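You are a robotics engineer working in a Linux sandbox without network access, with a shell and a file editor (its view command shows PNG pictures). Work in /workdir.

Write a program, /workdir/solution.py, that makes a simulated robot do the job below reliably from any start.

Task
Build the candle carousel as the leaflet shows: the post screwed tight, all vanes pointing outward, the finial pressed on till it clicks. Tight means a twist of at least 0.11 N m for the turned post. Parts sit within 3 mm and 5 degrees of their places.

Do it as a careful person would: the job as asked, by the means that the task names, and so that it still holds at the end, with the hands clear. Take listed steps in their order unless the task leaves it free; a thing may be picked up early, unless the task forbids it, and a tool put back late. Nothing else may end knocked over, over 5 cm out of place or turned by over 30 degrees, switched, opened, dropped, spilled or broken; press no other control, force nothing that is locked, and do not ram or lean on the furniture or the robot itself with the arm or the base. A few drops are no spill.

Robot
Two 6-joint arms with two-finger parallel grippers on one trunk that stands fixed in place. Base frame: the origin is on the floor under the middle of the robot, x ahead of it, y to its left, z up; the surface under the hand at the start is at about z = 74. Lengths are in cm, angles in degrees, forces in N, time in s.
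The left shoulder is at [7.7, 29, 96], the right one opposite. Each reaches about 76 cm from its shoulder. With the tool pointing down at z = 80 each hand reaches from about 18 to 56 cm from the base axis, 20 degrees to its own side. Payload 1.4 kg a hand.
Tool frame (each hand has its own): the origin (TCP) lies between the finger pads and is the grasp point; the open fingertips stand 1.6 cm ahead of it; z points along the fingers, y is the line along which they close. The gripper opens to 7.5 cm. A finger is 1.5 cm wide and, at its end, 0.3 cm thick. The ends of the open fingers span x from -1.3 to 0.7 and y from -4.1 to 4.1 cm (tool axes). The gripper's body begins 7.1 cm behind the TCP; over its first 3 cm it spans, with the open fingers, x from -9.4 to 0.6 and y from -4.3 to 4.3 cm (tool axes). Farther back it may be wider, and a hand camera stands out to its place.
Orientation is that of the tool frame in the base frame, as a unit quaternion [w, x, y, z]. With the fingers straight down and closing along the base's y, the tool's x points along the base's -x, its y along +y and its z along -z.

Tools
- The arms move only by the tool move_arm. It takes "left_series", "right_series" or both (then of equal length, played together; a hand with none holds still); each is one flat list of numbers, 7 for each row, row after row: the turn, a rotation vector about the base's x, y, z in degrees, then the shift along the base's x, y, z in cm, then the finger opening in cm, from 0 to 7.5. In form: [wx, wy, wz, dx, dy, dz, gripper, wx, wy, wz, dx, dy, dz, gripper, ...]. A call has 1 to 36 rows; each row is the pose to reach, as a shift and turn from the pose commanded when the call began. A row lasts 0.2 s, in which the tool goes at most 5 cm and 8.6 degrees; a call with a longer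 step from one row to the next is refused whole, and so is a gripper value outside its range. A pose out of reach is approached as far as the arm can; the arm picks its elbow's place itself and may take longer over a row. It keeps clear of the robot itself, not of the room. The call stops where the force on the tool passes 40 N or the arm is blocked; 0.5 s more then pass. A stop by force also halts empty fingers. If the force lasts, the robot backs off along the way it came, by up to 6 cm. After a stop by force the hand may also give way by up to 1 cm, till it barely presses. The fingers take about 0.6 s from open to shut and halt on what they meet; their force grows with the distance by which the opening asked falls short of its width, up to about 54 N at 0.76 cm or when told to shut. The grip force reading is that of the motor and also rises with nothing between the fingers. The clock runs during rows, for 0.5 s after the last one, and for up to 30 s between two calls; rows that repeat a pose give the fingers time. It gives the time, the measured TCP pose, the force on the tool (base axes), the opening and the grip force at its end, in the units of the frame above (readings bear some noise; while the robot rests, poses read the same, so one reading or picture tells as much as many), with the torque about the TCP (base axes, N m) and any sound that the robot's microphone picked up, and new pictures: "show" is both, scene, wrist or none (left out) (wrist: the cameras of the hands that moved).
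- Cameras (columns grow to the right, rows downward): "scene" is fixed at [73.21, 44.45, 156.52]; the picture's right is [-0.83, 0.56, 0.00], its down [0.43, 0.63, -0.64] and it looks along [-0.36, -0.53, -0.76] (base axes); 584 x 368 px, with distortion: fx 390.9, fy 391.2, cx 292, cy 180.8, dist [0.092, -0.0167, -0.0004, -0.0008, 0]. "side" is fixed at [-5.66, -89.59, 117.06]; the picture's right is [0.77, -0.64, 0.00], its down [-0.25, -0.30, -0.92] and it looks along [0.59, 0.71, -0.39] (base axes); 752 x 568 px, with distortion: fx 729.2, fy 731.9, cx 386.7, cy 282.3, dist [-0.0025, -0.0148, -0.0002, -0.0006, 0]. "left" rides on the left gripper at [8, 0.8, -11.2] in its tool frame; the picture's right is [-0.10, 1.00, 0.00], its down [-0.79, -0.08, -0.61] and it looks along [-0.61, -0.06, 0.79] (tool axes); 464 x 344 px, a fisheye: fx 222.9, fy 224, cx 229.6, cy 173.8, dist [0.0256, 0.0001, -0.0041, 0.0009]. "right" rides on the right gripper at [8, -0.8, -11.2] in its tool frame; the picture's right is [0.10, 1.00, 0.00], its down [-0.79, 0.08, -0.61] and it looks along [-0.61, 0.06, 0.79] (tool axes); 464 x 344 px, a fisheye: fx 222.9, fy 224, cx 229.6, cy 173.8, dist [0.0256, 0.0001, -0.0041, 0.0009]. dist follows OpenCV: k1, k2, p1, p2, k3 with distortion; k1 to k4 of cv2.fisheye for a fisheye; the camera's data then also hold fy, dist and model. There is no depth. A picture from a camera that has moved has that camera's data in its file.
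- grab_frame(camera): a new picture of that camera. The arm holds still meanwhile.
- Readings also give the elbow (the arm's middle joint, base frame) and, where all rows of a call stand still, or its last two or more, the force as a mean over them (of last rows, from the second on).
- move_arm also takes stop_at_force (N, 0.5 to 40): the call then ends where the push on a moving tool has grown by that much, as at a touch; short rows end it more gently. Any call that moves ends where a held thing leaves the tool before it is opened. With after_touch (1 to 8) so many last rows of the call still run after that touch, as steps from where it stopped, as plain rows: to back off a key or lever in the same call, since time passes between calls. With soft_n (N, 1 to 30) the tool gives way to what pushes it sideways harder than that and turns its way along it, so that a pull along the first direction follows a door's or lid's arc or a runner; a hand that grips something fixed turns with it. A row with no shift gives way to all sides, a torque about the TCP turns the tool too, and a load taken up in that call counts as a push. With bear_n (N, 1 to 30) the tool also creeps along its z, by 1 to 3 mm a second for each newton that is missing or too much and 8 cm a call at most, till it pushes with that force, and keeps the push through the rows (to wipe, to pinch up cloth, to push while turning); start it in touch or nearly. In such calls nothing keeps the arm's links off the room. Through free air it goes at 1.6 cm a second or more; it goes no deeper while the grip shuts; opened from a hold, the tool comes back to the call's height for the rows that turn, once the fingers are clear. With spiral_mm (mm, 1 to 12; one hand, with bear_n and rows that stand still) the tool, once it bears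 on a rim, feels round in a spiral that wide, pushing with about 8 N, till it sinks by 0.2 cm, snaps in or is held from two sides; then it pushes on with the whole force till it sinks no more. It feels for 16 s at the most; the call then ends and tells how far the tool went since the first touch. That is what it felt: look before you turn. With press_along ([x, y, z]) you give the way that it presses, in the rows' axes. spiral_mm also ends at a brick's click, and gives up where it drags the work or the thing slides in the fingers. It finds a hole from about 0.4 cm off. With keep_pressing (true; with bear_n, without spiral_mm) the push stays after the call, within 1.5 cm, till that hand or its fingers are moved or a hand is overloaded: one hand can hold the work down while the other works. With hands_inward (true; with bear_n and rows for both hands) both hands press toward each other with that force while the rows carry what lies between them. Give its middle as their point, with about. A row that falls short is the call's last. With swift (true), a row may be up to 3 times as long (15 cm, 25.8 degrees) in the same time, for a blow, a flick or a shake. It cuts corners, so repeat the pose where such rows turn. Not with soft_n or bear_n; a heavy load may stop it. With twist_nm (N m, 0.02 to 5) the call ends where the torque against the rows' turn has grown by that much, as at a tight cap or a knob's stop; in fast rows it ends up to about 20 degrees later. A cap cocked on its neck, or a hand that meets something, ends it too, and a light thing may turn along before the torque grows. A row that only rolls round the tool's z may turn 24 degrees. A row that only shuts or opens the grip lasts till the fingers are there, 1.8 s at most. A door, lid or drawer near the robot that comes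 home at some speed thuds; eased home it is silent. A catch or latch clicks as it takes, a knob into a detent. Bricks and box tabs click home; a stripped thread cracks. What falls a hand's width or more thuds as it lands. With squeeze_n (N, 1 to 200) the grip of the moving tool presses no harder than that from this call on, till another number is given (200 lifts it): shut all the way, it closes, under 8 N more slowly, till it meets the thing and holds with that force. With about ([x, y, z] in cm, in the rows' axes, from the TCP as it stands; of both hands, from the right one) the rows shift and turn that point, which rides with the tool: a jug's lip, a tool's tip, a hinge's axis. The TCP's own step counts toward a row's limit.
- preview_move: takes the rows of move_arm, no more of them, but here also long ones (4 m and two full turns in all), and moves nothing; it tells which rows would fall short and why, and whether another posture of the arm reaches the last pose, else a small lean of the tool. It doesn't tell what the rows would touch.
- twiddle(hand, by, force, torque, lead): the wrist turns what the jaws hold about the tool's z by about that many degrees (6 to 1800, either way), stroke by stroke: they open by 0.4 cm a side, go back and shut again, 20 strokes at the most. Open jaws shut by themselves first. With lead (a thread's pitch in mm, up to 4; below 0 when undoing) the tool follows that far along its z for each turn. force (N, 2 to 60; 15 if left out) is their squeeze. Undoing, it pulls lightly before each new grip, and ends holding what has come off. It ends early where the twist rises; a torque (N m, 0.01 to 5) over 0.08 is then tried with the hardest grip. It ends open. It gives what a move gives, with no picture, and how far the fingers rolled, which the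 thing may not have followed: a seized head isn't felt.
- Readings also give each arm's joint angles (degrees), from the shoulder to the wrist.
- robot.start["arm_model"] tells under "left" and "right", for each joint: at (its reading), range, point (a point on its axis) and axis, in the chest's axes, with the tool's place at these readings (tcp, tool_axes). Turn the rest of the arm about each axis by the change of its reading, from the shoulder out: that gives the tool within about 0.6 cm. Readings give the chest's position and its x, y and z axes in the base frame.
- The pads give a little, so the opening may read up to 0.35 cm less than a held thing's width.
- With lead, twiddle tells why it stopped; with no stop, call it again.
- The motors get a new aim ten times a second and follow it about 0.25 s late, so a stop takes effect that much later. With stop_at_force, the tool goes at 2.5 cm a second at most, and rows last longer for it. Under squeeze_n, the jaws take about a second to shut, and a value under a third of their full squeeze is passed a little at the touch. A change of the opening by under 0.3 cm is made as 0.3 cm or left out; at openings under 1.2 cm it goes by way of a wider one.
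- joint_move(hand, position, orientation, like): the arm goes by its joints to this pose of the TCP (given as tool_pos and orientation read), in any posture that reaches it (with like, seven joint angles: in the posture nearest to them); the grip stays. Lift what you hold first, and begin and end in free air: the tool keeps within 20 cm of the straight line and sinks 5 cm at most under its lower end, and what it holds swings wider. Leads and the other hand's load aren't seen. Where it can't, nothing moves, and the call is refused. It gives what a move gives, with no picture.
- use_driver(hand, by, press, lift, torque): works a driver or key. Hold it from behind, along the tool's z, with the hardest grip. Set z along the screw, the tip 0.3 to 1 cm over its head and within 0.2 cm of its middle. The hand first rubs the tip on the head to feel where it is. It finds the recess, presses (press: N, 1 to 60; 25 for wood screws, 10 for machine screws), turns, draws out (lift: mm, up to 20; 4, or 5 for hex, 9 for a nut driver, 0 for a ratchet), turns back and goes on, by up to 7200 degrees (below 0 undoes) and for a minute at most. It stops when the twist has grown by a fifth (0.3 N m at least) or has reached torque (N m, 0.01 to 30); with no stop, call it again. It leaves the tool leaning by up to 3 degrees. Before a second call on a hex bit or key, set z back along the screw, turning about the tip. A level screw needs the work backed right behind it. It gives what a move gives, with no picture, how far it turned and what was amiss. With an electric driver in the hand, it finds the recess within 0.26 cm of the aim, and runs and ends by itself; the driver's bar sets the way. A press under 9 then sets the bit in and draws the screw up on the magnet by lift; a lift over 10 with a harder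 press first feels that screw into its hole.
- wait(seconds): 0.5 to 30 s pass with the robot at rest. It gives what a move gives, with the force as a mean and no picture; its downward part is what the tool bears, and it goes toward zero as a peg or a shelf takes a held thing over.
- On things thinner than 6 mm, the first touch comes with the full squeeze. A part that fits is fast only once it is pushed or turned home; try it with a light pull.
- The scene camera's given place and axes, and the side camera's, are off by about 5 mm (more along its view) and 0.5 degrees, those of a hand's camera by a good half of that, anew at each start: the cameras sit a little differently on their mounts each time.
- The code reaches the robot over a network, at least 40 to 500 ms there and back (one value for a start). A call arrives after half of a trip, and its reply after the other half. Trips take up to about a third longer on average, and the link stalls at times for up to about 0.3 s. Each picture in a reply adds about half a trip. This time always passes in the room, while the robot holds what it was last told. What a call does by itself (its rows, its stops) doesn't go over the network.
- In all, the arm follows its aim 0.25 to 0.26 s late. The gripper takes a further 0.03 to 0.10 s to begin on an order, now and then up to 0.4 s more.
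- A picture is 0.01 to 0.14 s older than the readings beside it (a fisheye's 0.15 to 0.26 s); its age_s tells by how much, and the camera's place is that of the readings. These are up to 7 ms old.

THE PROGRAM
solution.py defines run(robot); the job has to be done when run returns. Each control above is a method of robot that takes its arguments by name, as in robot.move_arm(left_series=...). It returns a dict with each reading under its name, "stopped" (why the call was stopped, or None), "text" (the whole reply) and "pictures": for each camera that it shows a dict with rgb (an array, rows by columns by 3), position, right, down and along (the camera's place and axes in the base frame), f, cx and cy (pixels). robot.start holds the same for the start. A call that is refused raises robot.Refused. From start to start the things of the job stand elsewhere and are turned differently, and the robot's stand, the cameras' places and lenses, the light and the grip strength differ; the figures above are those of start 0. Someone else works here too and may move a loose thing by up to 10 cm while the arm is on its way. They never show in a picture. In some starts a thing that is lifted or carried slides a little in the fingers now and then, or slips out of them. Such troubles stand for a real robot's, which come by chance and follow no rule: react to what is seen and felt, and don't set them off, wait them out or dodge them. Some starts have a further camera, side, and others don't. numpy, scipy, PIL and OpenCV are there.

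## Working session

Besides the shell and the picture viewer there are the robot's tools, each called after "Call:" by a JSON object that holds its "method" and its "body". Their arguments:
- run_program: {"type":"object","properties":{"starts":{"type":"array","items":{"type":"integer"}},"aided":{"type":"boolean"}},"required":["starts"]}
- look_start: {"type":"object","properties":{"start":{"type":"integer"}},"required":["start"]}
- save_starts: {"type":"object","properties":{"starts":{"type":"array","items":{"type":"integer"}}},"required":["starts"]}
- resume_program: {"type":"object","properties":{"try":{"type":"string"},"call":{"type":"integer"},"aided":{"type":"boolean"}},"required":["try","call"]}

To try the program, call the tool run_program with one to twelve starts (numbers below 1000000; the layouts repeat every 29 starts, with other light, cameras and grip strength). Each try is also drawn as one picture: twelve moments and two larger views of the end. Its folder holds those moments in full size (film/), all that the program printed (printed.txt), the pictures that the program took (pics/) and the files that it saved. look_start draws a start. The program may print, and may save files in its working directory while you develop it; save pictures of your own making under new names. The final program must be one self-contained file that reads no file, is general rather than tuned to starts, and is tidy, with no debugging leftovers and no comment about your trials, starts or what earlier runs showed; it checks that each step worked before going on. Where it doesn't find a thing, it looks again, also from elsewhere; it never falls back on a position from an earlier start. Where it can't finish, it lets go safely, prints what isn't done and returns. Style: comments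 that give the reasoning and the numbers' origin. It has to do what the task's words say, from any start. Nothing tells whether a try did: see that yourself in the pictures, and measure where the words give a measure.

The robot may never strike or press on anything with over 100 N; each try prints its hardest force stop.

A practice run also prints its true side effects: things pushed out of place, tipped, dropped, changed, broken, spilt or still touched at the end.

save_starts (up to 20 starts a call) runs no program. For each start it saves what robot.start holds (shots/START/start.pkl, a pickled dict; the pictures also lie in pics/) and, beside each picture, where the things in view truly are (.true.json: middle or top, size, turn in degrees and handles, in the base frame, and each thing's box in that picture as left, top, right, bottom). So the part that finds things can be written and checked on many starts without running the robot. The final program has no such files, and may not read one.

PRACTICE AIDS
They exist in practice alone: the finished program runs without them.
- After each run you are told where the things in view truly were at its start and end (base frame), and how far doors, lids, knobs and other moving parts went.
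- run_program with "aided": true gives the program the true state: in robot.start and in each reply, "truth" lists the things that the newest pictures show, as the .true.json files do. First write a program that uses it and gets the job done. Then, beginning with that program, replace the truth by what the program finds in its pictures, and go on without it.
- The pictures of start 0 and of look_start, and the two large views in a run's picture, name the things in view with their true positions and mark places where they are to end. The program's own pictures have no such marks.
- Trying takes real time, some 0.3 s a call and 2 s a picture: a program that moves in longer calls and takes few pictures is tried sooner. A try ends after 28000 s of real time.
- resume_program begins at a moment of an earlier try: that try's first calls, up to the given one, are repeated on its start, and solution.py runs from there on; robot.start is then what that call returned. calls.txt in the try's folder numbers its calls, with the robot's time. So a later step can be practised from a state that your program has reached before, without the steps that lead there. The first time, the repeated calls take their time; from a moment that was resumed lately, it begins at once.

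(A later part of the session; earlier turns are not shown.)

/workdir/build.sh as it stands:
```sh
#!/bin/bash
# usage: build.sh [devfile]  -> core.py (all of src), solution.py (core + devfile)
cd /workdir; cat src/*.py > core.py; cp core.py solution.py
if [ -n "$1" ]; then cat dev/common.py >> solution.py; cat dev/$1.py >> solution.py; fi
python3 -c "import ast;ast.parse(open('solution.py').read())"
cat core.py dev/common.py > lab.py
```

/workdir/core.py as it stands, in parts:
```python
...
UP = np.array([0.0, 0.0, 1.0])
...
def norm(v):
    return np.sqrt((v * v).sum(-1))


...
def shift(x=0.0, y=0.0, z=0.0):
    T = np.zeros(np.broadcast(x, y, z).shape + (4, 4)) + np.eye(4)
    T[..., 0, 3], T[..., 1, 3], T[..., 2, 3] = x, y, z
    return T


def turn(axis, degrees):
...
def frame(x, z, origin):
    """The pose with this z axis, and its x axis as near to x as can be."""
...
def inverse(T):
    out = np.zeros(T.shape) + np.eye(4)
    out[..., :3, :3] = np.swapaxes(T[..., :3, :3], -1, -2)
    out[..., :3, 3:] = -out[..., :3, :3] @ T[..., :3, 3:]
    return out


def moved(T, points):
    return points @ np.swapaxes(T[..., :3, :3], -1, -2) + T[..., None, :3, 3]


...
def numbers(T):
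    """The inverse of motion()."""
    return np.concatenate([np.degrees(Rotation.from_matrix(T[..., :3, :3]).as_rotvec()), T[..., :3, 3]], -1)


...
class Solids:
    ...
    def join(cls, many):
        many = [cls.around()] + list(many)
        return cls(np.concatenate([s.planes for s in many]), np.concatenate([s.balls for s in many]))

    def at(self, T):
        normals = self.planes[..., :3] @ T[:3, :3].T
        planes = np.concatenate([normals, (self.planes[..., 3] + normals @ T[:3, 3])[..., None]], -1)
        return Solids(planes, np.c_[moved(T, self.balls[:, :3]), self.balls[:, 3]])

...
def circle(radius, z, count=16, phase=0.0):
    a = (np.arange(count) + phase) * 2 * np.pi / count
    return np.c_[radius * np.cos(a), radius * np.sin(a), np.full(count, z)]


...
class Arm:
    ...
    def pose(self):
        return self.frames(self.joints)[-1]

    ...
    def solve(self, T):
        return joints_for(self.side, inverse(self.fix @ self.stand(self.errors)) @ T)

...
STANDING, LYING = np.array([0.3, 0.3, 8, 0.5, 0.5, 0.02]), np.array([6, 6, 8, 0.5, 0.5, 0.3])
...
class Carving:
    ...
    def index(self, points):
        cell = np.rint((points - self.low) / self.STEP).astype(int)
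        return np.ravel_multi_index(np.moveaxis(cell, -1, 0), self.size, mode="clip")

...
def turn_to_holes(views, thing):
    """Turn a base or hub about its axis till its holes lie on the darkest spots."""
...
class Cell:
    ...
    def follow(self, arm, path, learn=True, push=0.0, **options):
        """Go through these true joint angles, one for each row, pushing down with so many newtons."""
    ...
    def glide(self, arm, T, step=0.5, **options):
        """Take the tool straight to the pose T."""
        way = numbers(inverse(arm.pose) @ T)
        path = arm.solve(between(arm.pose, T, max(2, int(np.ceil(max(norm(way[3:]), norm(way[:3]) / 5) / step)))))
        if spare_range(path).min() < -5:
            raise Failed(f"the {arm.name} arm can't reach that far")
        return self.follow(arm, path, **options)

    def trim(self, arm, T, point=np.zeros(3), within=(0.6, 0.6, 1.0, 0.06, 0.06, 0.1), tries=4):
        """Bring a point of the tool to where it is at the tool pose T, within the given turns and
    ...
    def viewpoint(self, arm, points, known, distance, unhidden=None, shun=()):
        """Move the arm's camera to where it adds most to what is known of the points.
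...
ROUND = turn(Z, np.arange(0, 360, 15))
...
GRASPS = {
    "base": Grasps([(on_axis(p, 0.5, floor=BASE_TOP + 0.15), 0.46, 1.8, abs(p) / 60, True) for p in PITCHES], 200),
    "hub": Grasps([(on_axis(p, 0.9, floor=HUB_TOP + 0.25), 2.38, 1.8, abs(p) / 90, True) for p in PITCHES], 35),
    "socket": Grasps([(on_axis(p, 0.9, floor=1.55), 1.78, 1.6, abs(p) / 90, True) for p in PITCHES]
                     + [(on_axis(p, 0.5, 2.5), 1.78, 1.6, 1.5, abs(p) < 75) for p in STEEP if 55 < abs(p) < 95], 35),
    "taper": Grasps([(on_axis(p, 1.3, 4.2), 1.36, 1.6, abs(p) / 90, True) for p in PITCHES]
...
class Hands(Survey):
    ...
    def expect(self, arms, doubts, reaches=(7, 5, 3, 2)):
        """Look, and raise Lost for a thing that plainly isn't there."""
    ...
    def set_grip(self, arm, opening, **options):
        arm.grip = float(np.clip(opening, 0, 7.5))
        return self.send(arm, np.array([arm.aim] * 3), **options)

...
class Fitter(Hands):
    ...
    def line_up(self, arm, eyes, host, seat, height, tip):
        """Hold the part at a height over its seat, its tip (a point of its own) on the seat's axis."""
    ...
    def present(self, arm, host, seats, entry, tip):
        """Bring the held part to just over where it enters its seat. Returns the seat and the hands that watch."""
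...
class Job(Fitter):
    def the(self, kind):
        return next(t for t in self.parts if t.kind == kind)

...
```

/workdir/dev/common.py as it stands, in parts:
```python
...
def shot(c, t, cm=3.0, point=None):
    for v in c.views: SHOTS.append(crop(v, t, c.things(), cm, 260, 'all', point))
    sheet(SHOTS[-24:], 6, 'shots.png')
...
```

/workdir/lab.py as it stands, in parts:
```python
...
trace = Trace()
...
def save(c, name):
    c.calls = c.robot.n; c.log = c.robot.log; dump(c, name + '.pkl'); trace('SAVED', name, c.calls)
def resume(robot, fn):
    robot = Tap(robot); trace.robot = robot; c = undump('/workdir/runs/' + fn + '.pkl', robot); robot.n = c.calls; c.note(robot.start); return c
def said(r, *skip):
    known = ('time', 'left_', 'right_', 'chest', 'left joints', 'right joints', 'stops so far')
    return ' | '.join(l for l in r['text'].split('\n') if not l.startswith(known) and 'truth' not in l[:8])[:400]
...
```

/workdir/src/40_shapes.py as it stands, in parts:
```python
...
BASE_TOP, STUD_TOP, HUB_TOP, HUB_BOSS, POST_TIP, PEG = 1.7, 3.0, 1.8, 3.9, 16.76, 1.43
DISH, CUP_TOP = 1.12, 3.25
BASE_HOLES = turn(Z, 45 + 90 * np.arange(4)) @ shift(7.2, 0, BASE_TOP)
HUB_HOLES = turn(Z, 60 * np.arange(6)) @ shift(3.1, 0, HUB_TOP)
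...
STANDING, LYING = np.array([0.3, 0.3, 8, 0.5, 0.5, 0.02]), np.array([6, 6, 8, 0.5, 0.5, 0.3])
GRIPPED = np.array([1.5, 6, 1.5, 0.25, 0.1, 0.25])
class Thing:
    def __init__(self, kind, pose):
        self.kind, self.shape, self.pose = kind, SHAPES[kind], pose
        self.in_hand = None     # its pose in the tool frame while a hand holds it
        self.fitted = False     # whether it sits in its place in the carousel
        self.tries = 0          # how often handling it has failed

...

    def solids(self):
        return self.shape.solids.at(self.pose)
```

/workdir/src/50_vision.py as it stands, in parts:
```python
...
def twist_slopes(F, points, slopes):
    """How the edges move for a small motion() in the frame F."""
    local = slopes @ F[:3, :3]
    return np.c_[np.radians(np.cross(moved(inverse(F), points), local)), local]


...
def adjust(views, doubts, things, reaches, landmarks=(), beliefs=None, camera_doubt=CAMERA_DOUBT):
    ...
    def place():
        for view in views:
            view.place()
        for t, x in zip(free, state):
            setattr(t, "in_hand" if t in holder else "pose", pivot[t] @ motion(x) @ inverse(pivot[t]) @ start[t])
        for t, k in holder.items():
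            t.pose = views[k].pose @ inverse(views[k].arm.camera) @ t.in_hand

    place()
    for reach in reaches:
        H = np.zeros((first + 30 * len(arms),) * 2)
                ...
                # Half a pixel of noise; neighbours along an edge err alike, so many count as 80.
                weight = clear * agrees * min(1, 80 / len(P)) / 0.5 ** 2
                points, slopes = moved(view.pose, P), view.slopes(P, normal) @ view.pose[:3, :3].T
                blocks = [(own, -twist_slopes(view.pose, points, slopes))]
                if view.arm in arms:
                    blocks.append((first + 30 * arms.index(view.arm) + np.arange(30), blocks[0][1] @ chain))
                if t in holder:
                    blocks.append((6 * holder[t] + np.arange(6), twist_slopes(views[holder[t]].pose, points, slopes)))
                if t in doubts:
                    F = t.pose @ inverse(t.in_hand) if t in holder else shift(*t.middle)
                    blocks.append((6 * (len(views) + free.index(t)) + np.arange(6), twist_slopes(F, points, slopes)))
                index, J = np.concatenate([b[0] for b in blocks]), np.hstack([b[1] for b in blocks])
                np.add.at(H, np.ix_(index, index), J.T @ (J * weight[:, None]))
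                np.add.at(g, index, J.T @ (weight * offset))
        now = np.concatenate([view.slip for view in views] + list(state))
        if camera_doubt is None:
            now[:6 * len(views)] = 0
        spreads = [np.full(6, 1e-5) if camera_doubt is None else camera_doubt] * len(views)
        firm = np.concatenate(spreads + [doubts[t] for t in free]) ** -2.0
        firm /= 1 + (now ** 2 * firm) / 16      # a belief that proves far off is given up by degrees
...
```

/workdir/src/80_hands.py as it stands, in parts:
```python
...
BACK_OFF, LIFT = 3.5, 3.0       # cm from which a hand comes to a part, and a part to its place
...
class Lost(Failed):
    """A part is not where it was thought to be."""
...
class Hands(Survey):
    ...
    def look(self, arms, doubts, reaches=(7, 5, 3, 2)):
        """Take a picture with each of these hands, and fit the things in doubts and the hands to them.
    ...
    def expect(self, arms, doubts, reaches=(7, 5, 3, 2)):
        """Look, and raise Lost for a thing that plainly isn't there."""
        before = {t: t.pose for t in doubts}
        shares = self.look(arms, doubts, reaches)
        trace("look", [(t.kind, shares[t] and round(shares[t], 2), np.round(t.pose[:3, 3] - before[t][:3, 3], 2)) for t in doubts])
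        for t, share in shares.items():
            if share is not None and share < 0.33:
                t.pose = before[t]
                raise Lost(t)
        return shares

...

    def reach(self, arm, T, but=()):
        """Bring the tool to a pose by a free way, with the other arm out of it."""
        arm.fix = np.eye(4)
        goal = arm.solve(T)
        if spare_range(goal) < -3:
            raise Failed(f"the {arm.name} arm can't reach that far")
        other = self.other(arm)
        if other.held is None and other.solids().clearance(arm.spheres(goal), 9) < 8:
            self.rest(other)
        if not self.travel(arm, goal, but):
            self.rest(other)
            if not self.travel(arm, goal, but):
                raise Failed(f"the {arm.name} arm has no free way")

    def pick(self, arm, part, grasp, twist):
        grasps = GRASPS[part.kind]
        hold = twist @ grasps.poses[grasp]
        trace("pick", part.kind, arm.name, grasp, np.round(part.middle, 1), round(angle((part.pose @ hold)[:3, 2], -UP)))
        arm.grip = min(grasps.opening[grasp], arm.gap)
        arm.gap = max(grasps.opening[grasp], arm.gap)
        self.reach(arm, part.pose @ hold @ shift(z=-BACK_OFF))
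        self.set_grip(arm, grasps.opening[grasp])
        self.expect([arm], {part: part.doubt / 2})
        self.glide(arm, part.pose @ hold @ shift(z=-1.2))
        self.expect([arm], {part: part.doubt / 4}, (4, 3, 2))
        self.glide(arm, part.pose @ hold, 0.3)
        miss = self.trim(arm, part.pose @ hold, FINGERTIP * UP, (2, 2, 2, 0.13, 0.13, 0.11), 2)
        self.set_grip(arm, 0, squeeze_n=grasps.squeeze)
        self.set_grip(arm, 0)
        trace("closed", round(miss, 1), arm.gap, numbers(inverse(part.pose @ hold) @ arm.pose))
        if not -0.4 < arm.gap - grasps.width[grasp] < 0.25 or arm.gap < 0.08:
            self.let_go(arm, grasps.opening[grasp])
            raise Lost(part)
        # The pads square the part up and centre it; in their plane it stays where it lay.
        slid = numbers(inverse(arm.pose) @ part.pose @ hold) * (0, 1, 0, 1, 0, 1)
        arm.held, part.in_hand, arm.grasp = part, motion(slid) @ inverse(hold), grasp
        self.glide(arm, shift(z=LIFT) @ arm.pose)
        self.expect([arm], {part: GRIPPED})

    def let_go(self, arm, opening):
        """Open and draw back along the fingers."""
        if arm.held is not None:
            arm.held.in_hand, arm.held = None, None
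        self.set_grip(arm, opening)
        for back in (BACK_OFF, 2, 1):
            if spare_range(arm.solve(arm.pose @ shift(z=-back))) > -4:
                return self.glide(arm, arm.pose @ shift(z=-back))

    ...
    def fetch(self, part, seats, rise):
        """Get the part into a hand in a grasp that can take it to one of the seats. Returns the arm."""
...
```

```bash
cd /workdir && cut -c1-260 runs/018_start0/trace.txt | tail -n +8
```

```text
[187 19s] look [('post', (0.81), ([-0.05, -0.04, -0.08])), ('base', (0.97), ([-0.02, -0.02,  0.  ]))]
[190 26s] shut [ 0.13  0.12 -0.01  0.01 -0.02  0.36] [-1.3, 1.4, 5.1] [-0.08, 0.04, 0.09] 2.44 401.9 
[191 31s]   turn -60.0 [ 0.06  0.02 -0.89 -0.11 -0.03 -0.02] [-0.54  1.09 -0.81  0.79  0.73  1.45] [-4.6, -1.8, 6.9] [-0.12, 0.16, 0.11] 
[192 35s]   turn -120.0 [ 0.18 -0.6  -0.71 -0.19 -0.08 -0.11] [-0.4  -1.85  0.72 -0.53  0.55  1.4 ] [8.0, 6.8, 5.3] [-0.12, 0.2, 0.09] 
[193 39s]   turn -174.0 [ 0.06 -0.47 -0.92 -0.17 -0.05 -0.02] [-0.36 -1.95  0.79 -0.66  0.36  1.67] [5.8, 4.8, 4.5] [0.15, -0.16, 0.09] 
[194 43s]   turn -228.0 [-0.41 -0.27 -0.81  0.02 -0.08 -0.  ] [ 0.38 -1.64  0.27 -0.37 -1.24  1.33] [6.7, 2.6, 5.3] [-0.03, -0.17, 0.1] 
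[197 48s] look [('post', (0.78), ([ 0.03, -0.08, -0.13])), ('base', (0.96), ([-0.  , -0.03,  0.01]))]
[197 48s] seen [-0.03  0.04 -0.13 -0.01  0.04  0.22] [6.2, 3.3, -0.2] [-0.13, 0.04, 0.06] 4.54 416.0 
[197 48s] base turn [ 0.08 -0.04  0.12  0.02  0.03  0.01]
[197 48s] SAVED s0 197
[201 58s] shut [-0.03  0.04 -0.13 -0.01  0.04  0.22] [-0.9, -0.4, 4.7] [0.09, 0.15, -0.04] 2.48 429.1 
[202 62s]   turn -60.0 [-0.16  0.2  -0.92 -0.11 -0.08  0.27] [-0.51  0.6  -0.65  0.86  0.89  1.49] [-5.9, -4.5, 2.5] [-0.08, 0.14, 0.13] 
[203 66s]   turn -120.0 [ 0.29 -0.73 -0.64 -0.32 -0.1   0.23] [-0.41 -2.12  0.68 -0.01  0.53  1.3 ] [6.0, 4.0, 4.6] [0.16, 0.02, 0.12] 
[204 70s]   turn -174.0 [ 0.23 -0.97 -0.52 -0.34 -0.03  0.32] [-0.38 -2.08  0.57 -0.07 -0.14  1.21] [6.8, 4.5, 3.9] [0.1, 0.01, 0.09] 
[205 74s]   turn -228.0 [-0.02 -0.63 -1.01 -0.11 -0.04  0.34] [ 0.5  -2.21  0.6  -0.51 -1.47  1.6 ] [6.1, 1.9, 4.1] [-0.02, -0.15, 0.1] 
[208 79s] look [('post', (0.78), ([ 0.01,  0.02, -0.08])), ('base', (0.95), ([0.01, 0.02, 0.  ]))]
[208 79s] seen [ 0.07  0.01 -0.06 -0.01  0.04  0.14] [6.6, 3.0, -1.2] [-0.13, 0.04, 0.07] 4.63 443.2 
[208 79s] base turn [ 0.02 -0.04 -0.07 -0.02 -0.01  0.  ]
[208 79s] SAVED s1 208
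[212 89s] shut [ 0.07  0.01 -0.06 -0.01  0.04  0.14] [-5.5, -6.1, -0.5] [0.13, -0.03, -0.03] 2.44 456.4 
[213 93s]   turn -60.0 [-0.17  0.14 -0.66 -0.11 -0.05  0.28] [-0.49  0.69 -0.75  0.95  1.04  1.19] [-8.0, -4.1, 3.9] [0.14, 0.02, 0.11] 
[214 97s]   turn -120.0 [ 0.17 -0.68 -0.59 -0.21 -0.06  0.24] [-0.42 -1.78  0.24  0.17  0.79  1.17] [8.0, 4.9, 4.4] [0.11, 0.1, 0.1] 
[215 101s]   turn -174.0 [ 0.09 -0.76 -0.69 -0.26 -0.02  0.31] [-0.38 -1.9   0.41  0.03  0.12  1.33] [8.3, 4.6, 4.3] [0.09, 0.12, 0.09] 
[216 106s]   turn -228.0 [ 0.1  -0.4  -0.1  -0.03 -0.08  0.36] [ 0.44 -1.98  0.31 -0.39 -1.2   0.58] [7.3, 2.9, 3.9] [-0.1, 0.04, 0.13] 
[219 110s] look [('post', (0.82), ([ 0.01,  0.01, -0.06])), ('base', (0.96), ([ 0.01,  0.01, -0.  ]))]
[219 110s] seen [-0.02 -0.07 -0.07 -0.01  0.04  0.09] [6.0, 2.4, -1.1] [-0.08, 0.01, 0.03] 4.58 471.3 
[219 110s] base turn [-0.01 -0.01  0.01 -0.01 -0.   -0.  ]
[219 110s] SAVED s2 219
[223 121s] shut [-0.02 -0.07 -0.07 -0.01  0.04  0.09] [0.1, -0.3, 3.7] [0.02, 0.19, -0.03] 2.44 484.6 
[224 126s]   turn -60.0 [ 0.13 -0.2  -0.99 -0.17 -0.14  0.33] [-0.47  0.89 -1.11  1.55  0.95  1.5 ] [-5.8, -4.7, 5.3] [-0.04, 0.09, 0.09] 
[225 131s]   turn -120.0 [ 0.09 -0.71 -0.96 -0.37 -0.16  0.27] [-0.27 -2.1   0.76 -0.02  0.78  1.66] [8.0, 5.6, 4.7] [0.02, 0.2, 0.1] 
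[226 136s]   turn -174.0 [ 0.08 -0.89 -0.93 -0.45 -0.02  0.35] [-0.22 -2.09  0.7  -0.02  0.01  1.68] [6.7, 4.5, 4.2] [0.13, -0.08, 0.12] 
[227 141s]   turn -228.0 [-0.2  -0.63 -0.75 -0.16  0.02  0.38] [ 0.57 -1.98  0.36 -0.25 -1.52  1.32] [7.2, 3.5, 4.4] [-0.12, -0.04, 0.09] 
[230 145s] look [('post', (0.8), ([ 0.04, -0.01, -0.05])), ('base', (0.96), ([ 0.03, -0.01,  0.  ]))]
[230 145s] seen [ 0.2  -0.02  0.27 -0.01  0.04  0.03] [5.2, 1.1, -1.9] [-0.1, -0.04, 0.04] 4.58 498.9 
[230 145s] base turn [-0.   -0.   -0.34 -0.02  0.03  0.  ]
[230 145s] SAVED s3 230
[234 155s] shut [ 0.2  -0.02  0.27 -0.01  0.04  0.03] [-2.4, -1.7, 3.6] [0.06, 0.09, -0.01] 2.44 512.3 
[235 160s]   turn -60.0 [-0.09  0.06 -0.98 -0.04 -0.06  0.17] [-0.42  1.02 -0.92  0.92  1.04  1.54] [-7.3, -6.0, 5.1] [0.17, 0.03, 0.09] 
[236 165s]   turn -120.0 [ 0.32 -0.18 -0.59 -0.17 -0.03  0.11] [-0.5  -2.04  1.08 -0.87  0.71  1.06] [7.5, 5.0, 5.3] [0.18, 0.07, 0.09] 
[237 170s]   turn -174.0 [-0.17 -0.77 -0.7  -0.16  0.02  0.21] [-0.47 -1.51  0.22  0.1   0.25  1.2 ] [6.0, 4.6, 4.7] [0.08, -0.05, 0.12] 
[238 175s]   turn -228.0 [-0.16 -0.18 -0.75  0.06 -0.01  0.23] [ 0.43 -1.82  0.52 -0.39 -1.07  1.18] [6.8, 1.9, 4.4] [-0.01, -0.12, 0.12] 
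[241 179s] look [('post', (0.81), ([ 0.02,  0.03, -0.08])), ('base', (0.96), ([0.01, 0.03, 0.  ]))]
[241 179s] seen [-0.03  0.02  0.23 -0.01  0.04 -0.04] [5.7, 4.0, -0.5] [-0.13, -0.01, 0.06] 4.56 526.6 
[241 179s] base turn [ 0.03 -0.08  0.04 -0.03 -0.02  0.  ]
[241 179s] SAVED s4 241
[246 190s] shut [-0.03  0.02  0.23 -0.01  0.04 -0.04] [-1.9, -3.4, -0.2] [0.15, -0.01, 0.1] 2.44 541.4 
[247 195s]   turn -60.0 [-0.14  0.12 -0.63 -0.09 -0.02  0.23] [-0.49  0.82 -0.82  0.93  0.82  1.12] [-7.1, -5.3, 4.3] [0.12, 0.1, 0.11] 
[248 201s]   turn -120.0 [ 0.22 -0.35 -0.3  -0.18 -0.09  0.18] [-0.36 -1.98  0.72 -0.41  0.55  0.92] [7.5, 6.2, 5.0] [0.01, 0.15, 0.11] 
[249 206s]   turn -174.0 [ 0.35 -0.29 -0.66 -0.23 -0.07  0.27] [-0.27 -2.2   0.96 -0.68  0.34  1.37] [6.8, 4.8, 4.5] [0.09, -0.03, 0.1] 
[250 211s]   turn -228.0 [-0.06 -0.39 -0.71 -0.02 -0.06  0.29] [ 0.44 -1.92  0.42 -0.36 -1.24  1.16] [6.1, 2.0, 3.8] [-0.04, -0.13, 0.11] 
[253 215s] look [('post', (0.74), ([ 0.01, -0.13, -0.07])), ('base', (0.97), ([-0.02, -0.06, -0.  ]))]
[253 215s] seen [ 0.63  0.1   0.14 -0.02  0.12 -0.11] [6.2, 2.3, -1.0] [-0.09, 0.0, 0.06] 4.58 556.0 
[253 215s] base turn [-0.01 -0.02  0.09  0.04  0.04 -0.  ]
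[253 215s] SAVED s5 253
[257 225s] shut [ 0.63  0.1   0.14 -0.02  0.12 -0.11] [5.1, 4.1, -0.5] [-0.03, 0.16, -0.04] 2.42 569.3 
[258 230s]   turn -60.0 [-0.03  0.25 -0.98 -0.05 -0.03  0.06] [-0.54  0.97 -0.65  0.61  0.63  1.42] [-6.0, -5.6, 4.2] [0.06, 0.13, 0.12] 
[259 236s]   turn -120.0 [ 0.16 -0.22 -1.64 -0.08 -0.1   0.14] [-0.47 -1.98  0.82 -0.65  0.62  2.15] [7.9, 6.6, 5.1] [-0.06, 0.1, 0.26] 
[260 240s]   turn -174.0 [ 0.38 -0.72 -2.1  -0.15 -0.02  0.5 ] [-0.67 -2.4   0.86 -0.15 -0.03  2.42] [6.7, 5.2, 4.2] [0.07, 0.09, 0.26] 
[261 245s]   turn -228.0 [ 0.51 -0.21 -2.2   0.12 -0.33  0.72] [ 0.3  -2.59  0.4  -0.17 -0.9   2.52] [7.6, 4.2, 1.2] [-0.03, -0.01, 0.3] 
[264 248s] look [('post', (0.79), ([-0.19, -0.34,  0.  ])), ('base', (0.87), ([-0.18, -0.33, -0.  ]))]
[264 248s] seen [ 0.75  0.06 -0.8   0.    0.14 -0.11] [2.7, 1.7, -1.7] [-0.08, -0.04, 0.05] 4.6 584.3 
[264 248s] base turn [-0.   -0.07  0.94  0.32  0.19 -0.  ]
[264 248s] SAVED s6 264
```

```bash
cd /workdir
cat > dev/a4.py <<'EOF'
def run(robot):
    c=resume(robot,'018_start0/s6'); robot=c.robot
    try:
        arm=c.arms[1]; post=c.the('post'); base=c.the('base'); hold=GRASPS['post'].poses[0]; eyes=c.arms
        P=frame(np.array([1.,0,0]),UP,post.pose[:3,3]); a1=-78; a0=90
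        c.follow(arm,arm.solve(P@turn(Z,np.linspace(a1,a0,26))@hold))
        for sq,push in ((30,8),(200,14)):
            P=frame(np.array([1.,0,0]),UP,post.pose[:3,3])
            c.glide(arm,P@turn(Z,a0)@hold); c.trim(arm,P@turn(Z,a0)@hold,np.zeros(3),(2,2,3,.15,.15,.2),1)
            c.set_grip(arm,0,squeeze_n=sq); r=c.set_grip(arm,0); b0=base.pose.copy()
            for a in (2,4,6,9,12,16,20,30):
                r=c.glide(arm,P@turn(Z,a0-a)@hold,learn=False,push=push)
                trace('  turn',a,numbers(inverse(P@turn(Z,a0-a)@hold)@arm.pose),arm.aim-arm.strain-arm.read,r['right_ft_force'],r['right_moment'],r['right_grasp_force'],said(r))
            c.glide(arm,arm.pose,0.15,learn=False)
            r=c.set_grip(arm,4.6); a0-=30
            c.expect(eyes,{post:np.array([1,1,1e-3,.2,.2,.3]),base:STANDING},(7,5,3,2,2)); trace('base turn',numbers(inverse(b0)@base.pose),numbers(inverse(base.pose)@post.pose))
            save(c,'q%d'%sq)
    except Failed as e: trace('FAILED',e); print('FAILED',e); save(c,'failed')
EOF
./build.sh a4
```

```text
(no output)
```

Call:
{"method": "resume_program", "body": {"try": "018_start0", "call": 264, "aided": true}}

```text
start 0: the program ran to its end; ended at 634 s after 32 calls; force stops 0; side effects: none; picture: runs/019_start0/film.png
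truly, at the start (base frame, cm): round carousel base middle [52.4, -12.8, 75.5], turned -4.0 degrees; brass candle socket middle [62.7, 5.5, 75.6], turned 167.0 degrees; small red taper middle [45.4, 28.8, 78.0], turned -90.0 degrees; brass candle socket middle [30.1, -2.5, 75.6], turned 57.0 degrees; small red taper middle [45.4, 21.6, 78.0], turned -90.0 degrees; brass candle socket middle [40.7, 13.4, 75.6], turned -101.0 degrees; small red taper middle [45.4, 14.4, 78.0], turned -90.0 degrees; brass candle socket middle [30.1, -10.2, 75.6], turned 79.0 degrees; small red taper middle [45.4, 7.2, 78.0], turned -90.0 degrees; vane hub middle [53.3, -29.1, 76.4], turned -92.0 degrees; wooden vane middle [34.6, -17.0, 75.3], turned 81.0 degrees; wooden vane middle [33.6, -53.1, 75.8], turned -33.0 degrees; wooden vane middle [45.7, -45.8, 75.3], turned 100.0 degrees; wooden vane middle [29.6, -32.0, 75.3], turned -76.0 degrees; wooden vane middle [58.4, -42.2, 75.3], turned -62.0 degrees; wooden vane middle [54.3, -58.1, 75.3], turned 164.0 degrees
truly, at the end (base frame, cm): round carousel base middle [35.7, -7.4, 75.5], turned 163.0 degrees; brass candle socket middle [62.7, 5.5, 75.6], turned 167.0 degrees; small red taper middle [45.4, 28.8, 78.0], turned -90.0 degrees; brass candle socket middle [43.4, -36.0, 75.7], turned -146.0 degrees; small red taper middle [45.4, 21.6, 78.0], turned -90.0 degrees; brass candle socket middle [40.7, 13.4, 75.6], turned -101.0 degrees; small red taper middle [45.4, 14.4, 78.0], turned -90.0 degrees; brass candle socket middle [43.5, -24.1, 75.7], turned -55.0 degrees; small red taper middle [45.4, 7.2, 78.0], turned -90.0 degrees; vane hub middle [53.3, -29.1, 76.4], turned -92.0 degrees; wooden vane middle [42.1, -66.3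, 75.3], turned -39.0 degrees; wooden vane middle [33.6, -53.1, 75.8], turned -33.0 degrees; wooden vane middle [45.7, -45.8, 75.3], turned 100.0 degrees; wooden vane middle [29.6, -32.0, 75.3], turned -76.0 degrees; wooden vane middle [58.4, -42.2, 75.3], turned -62.0 degrees; wooden vane middle [54.3, -58.1, 75.3], turned 164.0 degrees
```

```bash
cd /workdir && cut -c1-260 runs/019_start0/trace.txt; cat src/55_search.py
```

```text
[269 257s]   turn 2 [-0.18  0.29 -1.26  0.04 -0.05  0.25] [-0.41  0.81 -0.91  0.87 -0.95  1.81] [-6.5, -5.4, 7.4] [0.05, -0.13, 0.2] 26.0 
[270 260s]   turn 4 [-0.18 -0.03 -0.74  0.13 -0.01  0.18] [-0.26 -1.8  -1.46  1.37 -0.8   1.48] [-1.7, -1.7, 0.6] [-0.19, 0.03, 0.17] 32.1 
[271 262s]   turn 6 [-0.06  0.34 -0.79  0.13 -0.03  0.28] [-0.33  0.95 -1.18  1.05  0.6   1.4 ] [-6.7, -5.5, 6.8] [0.16, 0.09, 0.19] 31.3 
[272 264s]   turn 9 [-0.27  0.59 -1.35  0.11  0.05  0.28] [-0.51  0.78 -0.97  0.97 -1.26  1.81] [-4.8, -5.3, 6.0] [-0.08, 0.01, 0.17] 29.2 
[273 266s]   turn 12 [-0.37  0.02 -1.1   0.11  0.02  0.18] [-0.42 -1.98 -1.19  1.22 -0.98  1.78] [-3.2, -3.9, 0.2] [-0.17, 0.08, 0.24] 28.2 
[274 269s]   turn 16 [-0.22  0.56 -2.07  0.08  0.01  0.28] [-0.61  0.77 -0.94  1.17  0.66  2.47] [-8.1, -4.1, 7.1] [0.18, 0.03, 0.39] 27.3 
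[275 272s]   turn 20 [-0.46  0.15 -1.72  0.11  0.13  0.21] [-0.48 -1.91 -1.37  1.38 -0.53  2.2 ] [-2.2, -1.9, 0.0] [-0.17, -0.01, 0.26] 27.3 
[276 276s]   turn 30 [-0.22  0.85 -3.47  0.01  0.12  0.33] [-0.91  0.46 -0.59  0.36  0.68  3.53] [-5.1, -2.3, 7.2] [0.03, 0.04, 0.57] 29.0 
[280 282s] look [('post', (0.83), ([-0.13,  0.19,  0.19])), ('base', (0.82), ([-0.1 ,  0.05,  0.01]))]
[280 282s] base turn [ 0.32  0.14 -0.31  0.06 -0.1   0.01] [ -0.31   0.42 -15.49  -0.02   0.01   1.77]
[280 282s] SAVED q30 280
[285 289s]   turn 2 [-0.33 -0.47 -1.53 -0.18  0.05  0.06] [ 0.18  1.21  0.85 -0.54  1.27  2.  ] [0.5, -1.8, 18.5] [0.05, 0.24, 0.29] 54.1 
[286 291s]   turn 4 [-0.33 -0.26 -3.35 -0.18 -0.    0.08] [-0.61  1.11 -0.78  0.97  1.68  3.69] [-6.3, -4.6, 14.0] [0.29, -0.06, 0.62] 53.9 
[287 294s]   turn 6 [-0.37 -0.15 -4.68 -0.18 -0.01  0.08] [-0.98  0.95 -0.7   1.07  1.23  4.9 ] [-6.6, -3.6, 13.1] [0.02, 0.02, 0.78] 53.6 
[288 297s]   turn 9 [-0.05 -0.1  -3.48 -0.11  0.01  0.01] [-0.73 -1.98 -0.78  1.16  1.31  3.7 ] [-0.8, 0.6, 7.4] [0.21, 0.24, 0.58] 54.0 
[289 299s]   turn 12 [-0.05  0.38 -5.19 -0.13  0.    0.13] [-0.95  0.62 -0.28  0.81  1.29  5.2 ] [-5.5, -3.7, 14.3] [0.22, 0.29, 0.8] 54.0 
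[290 302s]   turn 16 [ 0.03 -0.06 -4.58  0.03 -0.05  0.08] [-0.77 -1.67  0.51 -0.61  1.38  4.76] [5.5, 5.2, 12.8] [0.1, 0.42, 0.73] 54.0 
[291 305s]   turn 20 [ 0.25  0.2  -5.23  0.01 -0.08  0.15] [-0.91  1.   -0.92  0.85  1.04  5.27] [-6.2, -3.2, 13.7] [0.12, 0.06, 0.78] 53.6 
[292 308s]   turn 30 [ 0.09 -0.06 -4.24  0.07 -0.09  0.15] [-0.74 -1.77  0.51  1.46 -0.94  4.46] [5.9, 5.8, 11.9] [-0.12, -0.02, 0.59] 53.7 
[296 314s] look [('post', (0.81), ([-0.13,  0.02, -0.  ])), ('base', (0.81), ([-0.14,  0.03,  0.  ]))]
[296 314s] base turn [ 0.09  0.01  1.31  0.1  -0.1   0.  ] [ -0.3    0.42 -16.8   -0.01   0.03   1.76]
[296 314s] SAVED q200 296


# ---------------------------------------------------------------------------------------------
# Finding loose parts: carve away all that shows mat, then try the shapes in what is left.
# ---------------------------------------------------------------------------------------------

def attitudes(kind, usual):
    """The usual ways for a part to rest, or all ways to lean; so dense that an end is under 1 cm off."""
    if kind == "base" or usual:
        stands = np.eye(4)[None][:kind in ("base", "hub", "socket", "finial")]
        return np.concatenate([stands] + ([turn(Z, np.arange(0, 360, 5)) @ LIES[kind]] if kind in LIES else []))
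    if kind == "vane":
        yaw, pitch, roll = grid(np.arange(0, 360, 10), np.arange(-38, 33, 10), np.arange(-82, 270, 20))
        return turn(Z, yaw) @ turn(Y, pitch) @ turn(X, roll)
    if kind == "post":
        yaw, tilt = grid(np.arange(0, 360, 5), np.arange(70, 111, 5))
    else:
        yaw, tilt = grid(np.arange(0, 360, 15), np.arange(10, 171, 10))
    return turn(Z, yaw) @ turn(Y, tilt)


class Carving:
    """The layer over the bench in small cubes, each with how far at least it is from any thing."""
    STEP = 0.4

    def __init__(self, views, bench, low, high):
        self.views, self.bench = views, bench
        self.low = np.array([low[0], low[1], TABLE - 0.6])
        axes = [np.arange(a, b, self.STEP) for a, b in zip(self.low, (high[0], high[1], TABLE + 7.5))]
        self.size = np.array([len(a) for a in axes])
        # One picture may err, as at a glint, so the second largest distance counts.
        largest, self.far = np.zeros((2, self.size.prod()), np.float32)
        looks = np.zeros(len(largest), int)
        for view in views:
            distances = view.open_mat()
            undecided = np.flatnonzero(self.far < 0.9)
            for k in np.array_split(undecided, 1 + len(undecided) // 100000):
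                P = moved(inverse(view.pose), self.points(k))
                uv = view.project(P)
                seen = view.framed(P, uv)
                k, (u, v) = k[seen], np.rint(uv[seen]).astype(int).T
                far = np.maximum(distances[v, u] - 1.5, 0) * norm(P[seen]) / view.focal[0]
                self.far[k] = np.maximum(self.far[k], np.minimum(largest[k], far))
                largest[k] = np.maximum(largest[k], far)
                looks[k] += 1
        self.far = np.maximum(self.far, largest / 2)
        self.far.reshape(self.size)[..., 0] = 9     # under the bench top
        self.solid = np.exp(-(self.far / 0.3) ** 2)
        self.known = np.zeros(len(self.far), bool)
        # Seeds are cubes that stand against the mat in some picture, and that no known thing explains.
        self.seeds = np.flatnonzero((self.far < 0.1) & (looks >= 2))
        over = moved(inverse(bench.pose), self.points(self.seeds))
        self.seeds = self.seeds[(over[:, 0] > -1) & (np.abs(over[:, 1]) < BENCH_HALF_WIDTH - 1) & (over[:, 2] > 0.3)
                                & (FURNITURE.clearance(spheres(over)[:, None]) > 1)]
        self.grounds, self.odd = [], []
        for view in views:
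            points, eye = self.points(self.seeds), view.pose[:3, 3]
            ground = eye + (points - eye) * ((eye[2] - TABLE - 0.05) / np.maximum(eye[2] - points[:, 2], 0.1))[:, None]
            x, y, _ = moved(inverse(bench.pose), ground).T
            odd = (x > 0.5) & (x < BENCH_DEPTH - 8) & (np.abs(y) < BENCH_HALF_WIDTH - 1.5)
            odd[odd] = view.colours(ground[odd])[1]
            self.grounds.append(ground)
            self.odd.append(odd)
        self.explain(Solids.join([bench.solids(), FURNITURE.at(bench.pose).grown(1.5)]))

    def points(self, index):
        return self.low + self.STEP * np.stack(np.unravel_index(index, self.size), -1)

    def index(self, points):
        cell = np.rint((points - self.low) / self.STEP).astype(int)
        return np.ravel_multi_index(np.moveaxis(cell, -1, 0), self.size, mode="clip")

    def explain(self, solids):
        """Take note of something that is known to be there."""
        self.known[self.seeds[solids.clearance(spheres(self.points(self.seeds))[:, None]) < -0.1]] = True
        for view, ground, odd in zip(self.views, self.grounds, self.odd):
            odd[odd] = ~solids.grown(0.35).hide(ground[odd], view.pose[:3, 3])

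    def unexplained(self, least=2):
        return self.points(self.seeds[np.sum(self.odd, 0) >= least])

    def guesses(self, kind, count, usual):
        """The likeliest poses of such a part: its skin in what is left, its halo in what is gone."""
        shape, poses, seeds = SHAPES[kind], attitudes(kind, usual), self.unexplained()
        poses[:, :3, 3] = -poses[:, :3, :3] @ shape.middle
        marks, halo = moved(poses, shape.marks), moved(poses, shape.halo)
        fits, odd, found = np.where(self.known, 0, self.solid), np.zeros(self.size), []
        odd.flat[self.seeds] = np.minimum(np.sum(self.odd, 0) / 4, 1)
        explains = fits * (0.4 + 0.6 * ndimage.maximum_filter(odd, 3).ravel())
        for at in range(0, len(poses), 100):
            lift = seeds[:, 2] - TABLE + marks[at:at + 100, :, 2].min(1)[:, None]
            i, j = np.nonzero((lift > -0.35) & (lift < (0.35 if usual else 2.4)))
            i += at
            for mark in range(8):
                keep = self.far[self.index(seeds[j] + marks[i, mark])] < 0.7
                i, j = i[keep], j[keep]
            i, j = (a[::1 + len(i) // 10000] for a in (i, j))
            score = (explains[self.index(seeds[j, None] + marks[i])].mean(1)
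                     - 0.6 * fits[self.index(seeds[j, None] + halo[i])].mean(1))
            found.append(np.c_[score, i, j][np.argsort(-score)[:3000]])
        found = np.vstack(found)
        i, j = found[np.argsort(-found[:, 0]), 1:].astype(int).T
        poses = shift(*seeds[j].T) @ poses[i]
        ends = moved(poses, shape.marks[:6] if kind == "vane" else np.outer([0, 2], shape.middle))
        out = []
        while len(poses) and len(out) < count:
            out.append(poses[0])
            other = norm(ends - ends[0]).max(1) > 1.6
            poses, ends = poses[other], ends[other]
        return out

    def allows(self, thing):
        marks = moved(thing.pose, thing.shape.marks)
        inside = ((marks > self.low) & (marks < self.low + self.STEP * self.size)).all(1)
        return inside.any() and np.mean(self.far[self.index(marks[inside])] < 0.6) > 0.85


def telling_views(views, thing, scene, count):
    """Those views that see the thing largest and from the most different sides."""
    points, tells = moved(thing.pose, thing.shape.marks[:12]), []
    for view in views:
        eye = view.pose[:3, 3]
        share = (view.colours(points)[1] & ~scene.hide(points, eye)).mean()
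        ray = thing.middle - eye
        tells.append(share * (np.eye(3) - np.outer(unit(ray), unit(ray))) / norm(ray) ** 2)
    tells, known, chosen = np.array(tells), 1e-4 * np.eye(3), []
    for _ in range(count):
        k = np.argmax(np.linalg.det(known + tells))
        if tells[k].any():
            chosen.append(views[k])
        known, tells[k] = known + tells[k], 0
    return chosen


def turn_to_holes(views, thing):
    """Turn a base or hub about its axis till its holes lie on the darkest spots."""
    holes = BASE_HOLES if thing.kind == "base" else HUB_HOLES
    yaws = np.arange(0, 360 / len(holes), 2.0)
    points = (thing.pose @ turn(Z, yaws)[:, None] @ holes)[..., :3, 3]
    dark = np.zeros(len(yaws))
    for view in views:
        rgb, seen = view.colours(points.reshape(-1, 3))
        if seen.any():
            light = rgb[:, 0] / max(np.median(rgb[seen, 0]), 1)
            dark += (seen * np.clip(1 - light, 0, 0.6)).reshape(len(yaws), -1).sum(1)
    thing.pose = thing.pose @ turn(Z, yaws[np.argmax(ndimage.uniform_filter1d(dark, 3, mode="wrap"))])


def settle(views, thing, others):
    """Fit a guess to the pictures. Returns the share of its edges that they bear out."""
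    scene = Solids.join(t.solids() for t in others)
    views = telling_views(views, thing, scene, 6)
    if len(views) < 2:
        return 0.0
    things = others + [thing]
    upright = thing.tilt < 1 and thing.pose[2, 3] < TABLE + 0.36
    adjust(views, {thing: 2 * (STANDING if upright else LYING)}, things, [8, 6, 4, 3], camera_doubt=None)
    if upright or thing.kind in ("base", "hub") and thing.tilt < 4 and abs(thing.pose[2, 3] - TABLE) < 0.3:
        thing.pose = frame(thing.pose[:3, 0], UP, np.r_[thing.pose[:2, 3], TABLE])
        if thing.kind in ("base", "hub"):
            turn_to_holes(views, thing)
        adjust(views, {thing: STANDING}, things, [4, 3, 2], camera_doubt=None)
    share, count = support(views, thing, Solids.join([scene, thing.solids()]))
    if thing.kind == "vane":    # the blade looks alike both ways round; the peg's place must not show mat
        peg = [view.colours(moved(thing.pose, box((0,), (0,), (-0.5, -1.0)))) for view in views]
        share -= 0.4 * np.mean([is_mat(rgb) & seen for rgb, seen in peg])
    return share * min(1, count / 60)


def overlaps(thing, others):
    """Whether a guess lies for a good part inside something known."""
    inner = spheres(moved(thing.pose, thing.shape.marks))[:, None]
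    return np.mean(Solids.join(t.solids() for t in others).clearance(inner) < 0.2) > 0.5


def find_parts(views, bench, known, low, high):
    """The parts that are not among the known ones, as far as these views show them between two corners."""
    carving, found, doubtful = Carving(views, bench, low, high), [], []
    for thing in known:
        carving.explain(thing.solids())
    seats = {"taper": bench.pose @ TAPER_RACK_SEATS, "vane": bench.pose @ VANE_RACK_HOLES,
             "socket": bench.pose @ SOCKET_RACK_HOLES @ shift(z=-DISH)}
    # A vane or taper that is turned end over end about its middle looks much the same.
    twins = {"vane": BLADE @ turn(X, 180) @ inverse(BLADE), "taper": shift(z=6) @ turn(X, 180)}

    def missing(kind):
        return COUNTS[kind] - sum(t.kind == kind for t in known + found)

    def take(thing):
        found.append(thing)
        carving.explain(thing.solids())

    for usual in (True, False):
        for kind in filter(missing, COUNTS):
            for pose in list(seats.get(kind, ())) * usual + carving.guesses(kind, 3 * missing(kind) + 5, usual):
                tries = [Thing(kind, pose)]
                if not missing(kind) or overlaps(tries[0], known + found) or not carving.allows(tries[0]):
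                    continue
                shares = [settle(views, tries[0], [bench] + known + found)]
                while kind in twins and len(tries) < 3 and shares[-1] == max(shares) > 0.25:
                    tries.append(Thing(kind, tries[-1].pose @ twins[kind]))
                    shares.append(settle(views, tries[-1], [bench] + known + found))
                if overlaps(tries[np.argmax(shares)], known + found):
                    continue
                if max(shares) > 0.66:
                    take(tries[np.argmax(shares)])
                else:
                    doubtful.append((max(shares), tries[np.argmax(shares)]))
                tries[np.argmax(shares)].share = max(shares)
    for share, thing in sorted(doubtful, key=lambda pair: -pair[0]):
        if share > 0.48 and missing(thing.kind) and not overlaps(thing, known + found):
            take(thing)
    find_parts.rest = [(round(a, 2), t.kind) for a, t in sorted(doubtful, key=lambda pair: -pair[0]) if not overlaps(t, known + found)][:3]
    return found, carving.unexplained(max(2, len(views) // 4))
```

```bash
cd /workdir
python3 - <<'EOF'
p='src/40_shapes.py'; s=open(p).read()
s=s.replace("""        self.fitted = False     # whether it sits in its place in the carousel
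""","""        self.host, self.seat = None, None   # what it is fitted to, and its pose in that one's frame
""")
s=s.replace("""    def solids(self):
        return self.shape.solids.at(self.pose)
""","""    def solids(self):
        return self.shape.solids.at(self.pose)

    def line(self):
        \"\"\"Itself, what it is fitted to, and so on down.\"\"\"
        return [self] + (self.host.line() if self.host else [])


def carry_along(things, but=()):
    \"\"\"Let fitted parts follow their hosts.\"\"\"
    for thing in sorted(things, key=lambda t: len(t.line())):
        if thing.host and thing not in but:
            thing.pose = thing.host.pose @ thing.seat
""")
open(p,'w').write(s)
p='src/50_vision.py'; s=open(p).read()
s=s.replace("""            t.pose = views[k].pose @ inverse(views[k].arm.camera) @ t.in_hand

""","""            t.pose = views[k].pose @ inverse(views[k].arm.camera) @ t.in_hand
        carry_along(things, free)

""")
s=s.replace("""                if t in doubts:
                    F = t.pose @ inverse(t.in_hand) if t in holder else shift(*t.middle)
                    blocks.append((6 * (len(views) + free.index(t)) + np.arange(6), twist_slopes(F, points, slopes)))
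""","""                for mover in [m for m in t.line() if m in doubts][:1]:
                    F = t.pose @ inverse(t.in_hand) if t in holder else shift(*mover.middle)
                    blocks.append((6 * (len(views) + free.index(mover)) + np.arange(6), twist_slopes(F, points, slopes)))
""")
open(p,'w').write(s)
p='src/80_hands.py'; s=open(p).read()
s=s.replace("""    def reach(self, arm, T, but=()):
        \"\"\"Bring the tool to a pose by a free way, with the other arm out of it.\"\"\"
        arm.fix = np.eye(4)
""","""    def reach(self, arm, T, opening=None, but=()):
        \"\"\"Bring the tool to a pose by a free way, with the other arm out of it.\"\"\"
        arm.fix = np.eye(4)
        if opening is not None:
            arm.grip = arm.gap = opening
""")
s=s.replace("""        arm.grip = min(grasps.opening[grasp], arm.gap)
        arm.gap = max(grasps.opening[grasp], arm.gap)
        self.reach(arm, part.pose @ hold @ shift(z=-BACK_OFF))
        self.set_grip(arm, grasps.opening[grasp])
""","""        self.reach(arm, part.pose @ hold @ shift(z=-BACK_OFF), grasps.opening[grasp])
""")
s=s.replace("""    def let_go(self, arm, opening):""","""    def let_go(self, arm, opening, away=BACK_OFF):""")
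s=s.replace("for back in (BACK_OFF, 2, 1):","for back in np.arange(away, 0.9, -1):")
s=s.replace("""                t.pose = before[t]
                raise Lost(t)""","""                t.pose = before[t]
                carry_along(self.parts)
                raise Lost(t)""")
open(p,'w').write(s)
EOF
cat >> dev/common.py <<'EOF'
Thing.host = Thing.seat = None
EOF
cat > dev/a5.py <<'EOF'
def holes(c,thing):
    H=BASE_HOLES if thing.kind=='base' else HUB_HOLES
    points=moved(thing.pose,circle(H[0,:2,3]@H[0,:2,3]*0+norm(H[0,:2,3]),H[0,2,3],12)); known=np.zeros((12,3,3))
    scene=Solids.join(t.solids() for t in c.parts if t is not thing)
    eyes=[a for a in c.arms if c.viewpoint(a,points,known,(16,26),scene)]
    c.look(eyes,{thing:thing.doubt}); turn_to_holes(c.views,thing); carry_along(c.parts); c.expect(eyes,{thing:thing.doubt/2})
def run(robot):
    c=resume(robot,'019_start0/q200'); robot=c.robot
    try:
        arm=c.arms[1]; post=c.the('post'); base=c.the('base')
        post.host,post.seat=base,shift(z=BASE_TOP-.05); carry_along(c.parts)
        c.let_go(arm,4.6,7); holes(c,base); trace('base',numbers(base.pose)); save(c,'holes')
        free=list(range(4))
        for part in [t for t in c.parts if t.kind=='socket']:
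            seats=(BASE_HOLES[free][:,None]@shift(z=-DISH)@ROUND).reshape(-1,4,4)
            arm=c.fetch(part,base.pose@seats,DISH+1.3)
            seat,eyes=c.present(arm,base,seats,DISH,np.zeros(3))
            def state(tag,r):
                trace(tag,numbers(inverse(base.pose@seat@shift(z=0))@part.pose),r[arm.name+'_ft_force'],said(r))
            for attempt in range(4):
                r=c.glide(arm,base.pose@seat@shift(z=DISH-.4)@inverse(part.in_hand),0.15,learn=False); state('dip',r)
                c.expect(eyes,{part:GRIPPED/4,base:STANDING/4},(5,3,2,2)); state('seen',r); shot(c,part,3,part.pose[:3,3])
                if (inverse(base.pose@seat)@part.pose)[2,3]<DISH-.15: break
                c.glide(arm,base.pose@seat@shift(z=DISH+.3)@inverse(part.in_hand),0.2); c.line_up(arm,eyes,base,seat,DISH+.25,np.zeros(3))
            for push in (0,4,10):
                r=c.glide(arm,base.pose@seat@inverse(part.in_hand),0.15,learn=False,push=push); state(push,r)
            r=c.glide(arm,arm.pose,learn=False); state('relax',r)
            c.let_go(arm,3.4)
            c.expect(eyes,{part:LYING/3,base:STANDING/4},(5,3,2,2)); state('seen',r); shot(c,part,3,part.pose[:3,3])
            part.host,part.seat=base,seat; carry_along(c.parts)
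            free.remove(np.argmin(norm(BASE_HOLES[:,:2,3]-seat[:2,3]))); save(c,'sock%d'%(4-len(free)))
    except Failed as e: trace('FAILED',e); print('FAILED',e); save(c,'failed')
EOF
./build.sh a5
```

```text
(no output)
```

Call:
{"method": "resume_program", "body": {"try": "019_start0", "call": 296, "aided": true}}

```text
start 0: the program ran to its end; ended at 872 s after 143 calls; force stops 0; side effects: none; picture: runs/020_start0/film.png
truly, at the start (base frame, cm): round carousel base middle [52.4, -12.8, 75.5], turned -4.0 degrees; brass candle socket middle [62.7, 5.5, 75.6], turned 167.0 degrees; small red taper middle [45.4, 28.8, 78.0], turned -90.0 degrees; brass candle socket middle [30.1, -2.5, 75.6], turned 57.0 degrees; small red taper middle [45.4, 21.6, 78.0], turned -90.0 degrees; brass candle socket middle [40.7, 13.4, 75.6], turned -101.0 degrees; small red taper middle [45.4, 14.4, 78.0], turned -90.0 degrees; brass candle socket middle [30.1, -10.2, 75.6], turned 79.0 degrees; small red taper middle [45.4, 7.2, 78.0], turned -90.0 degrees; vane hub middle [53.3, -29.1, 76.4], turned -92.0 degrees; wooden vane middle [34.6, -17.0, 75.3], turned 81.0 degrees; wooden vane middle [33.6, -53.1, 75.8], turned -33.0 degrees; wooden vane middle [45.7, -45.8, 75.3], turned 100.0 degrees; wooden vane middle [29.6, -32.0, 75.3], turned -76.0 degrees; wooden vane middle [58.4, -42.2, 75.3], turned -62.0 degrees; wooden vane middle [54.3, -58.1, 75.3], turned 164.0 degrees
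truly, at the end (base frame, cm): round carousel base middle [35.6, -7.4, 75.5], turned 163.0 degrees; brass candle socket middle [29.3, -10.8, 76.3], turned -161.0 degrees; small red taper middle [45.4, 28.8, 78.0], turned -90.0 degrees; brass candle socket middle [42.0, -4.0, 76.3], turned 105.0 degrees; small red taper middle [45.4, 21.6, 78.0], turned -90.0 degrees; brass candle socket middle [32.2, -1.0, 76.3], turned 140.0 degrees; small red taper middle [45.4, 14.4, 78.0], turned -90.0 degrees; brass candle socket middle [39.0, -13.7, 76.3], turned 6.0 degrees; small red taper middle [45.4, 7.2, 78.0], turned -90.0 degrees; vane hub middle [53.3, -29.1, 76.4], turned -92.0 degrees; wooden vane middle [42.1, -66.3, 75.3], turned -39.0 degrees; wooden vane middle [33.6, -53.1, 75.8], turned -33.0 degrees; wooden vane middle [45.7, -45.8, 75.3], turned 100.0 degrees; wooden vane middle [29.6, -32.0, 75.3], turned -76.0 degrees; wooden vane middle [58.4, -42.2, 75.3], turned -62.0 degrees; wooden vane middle [54.3, -58.1, 75.3], turned 164.0 degrees
```

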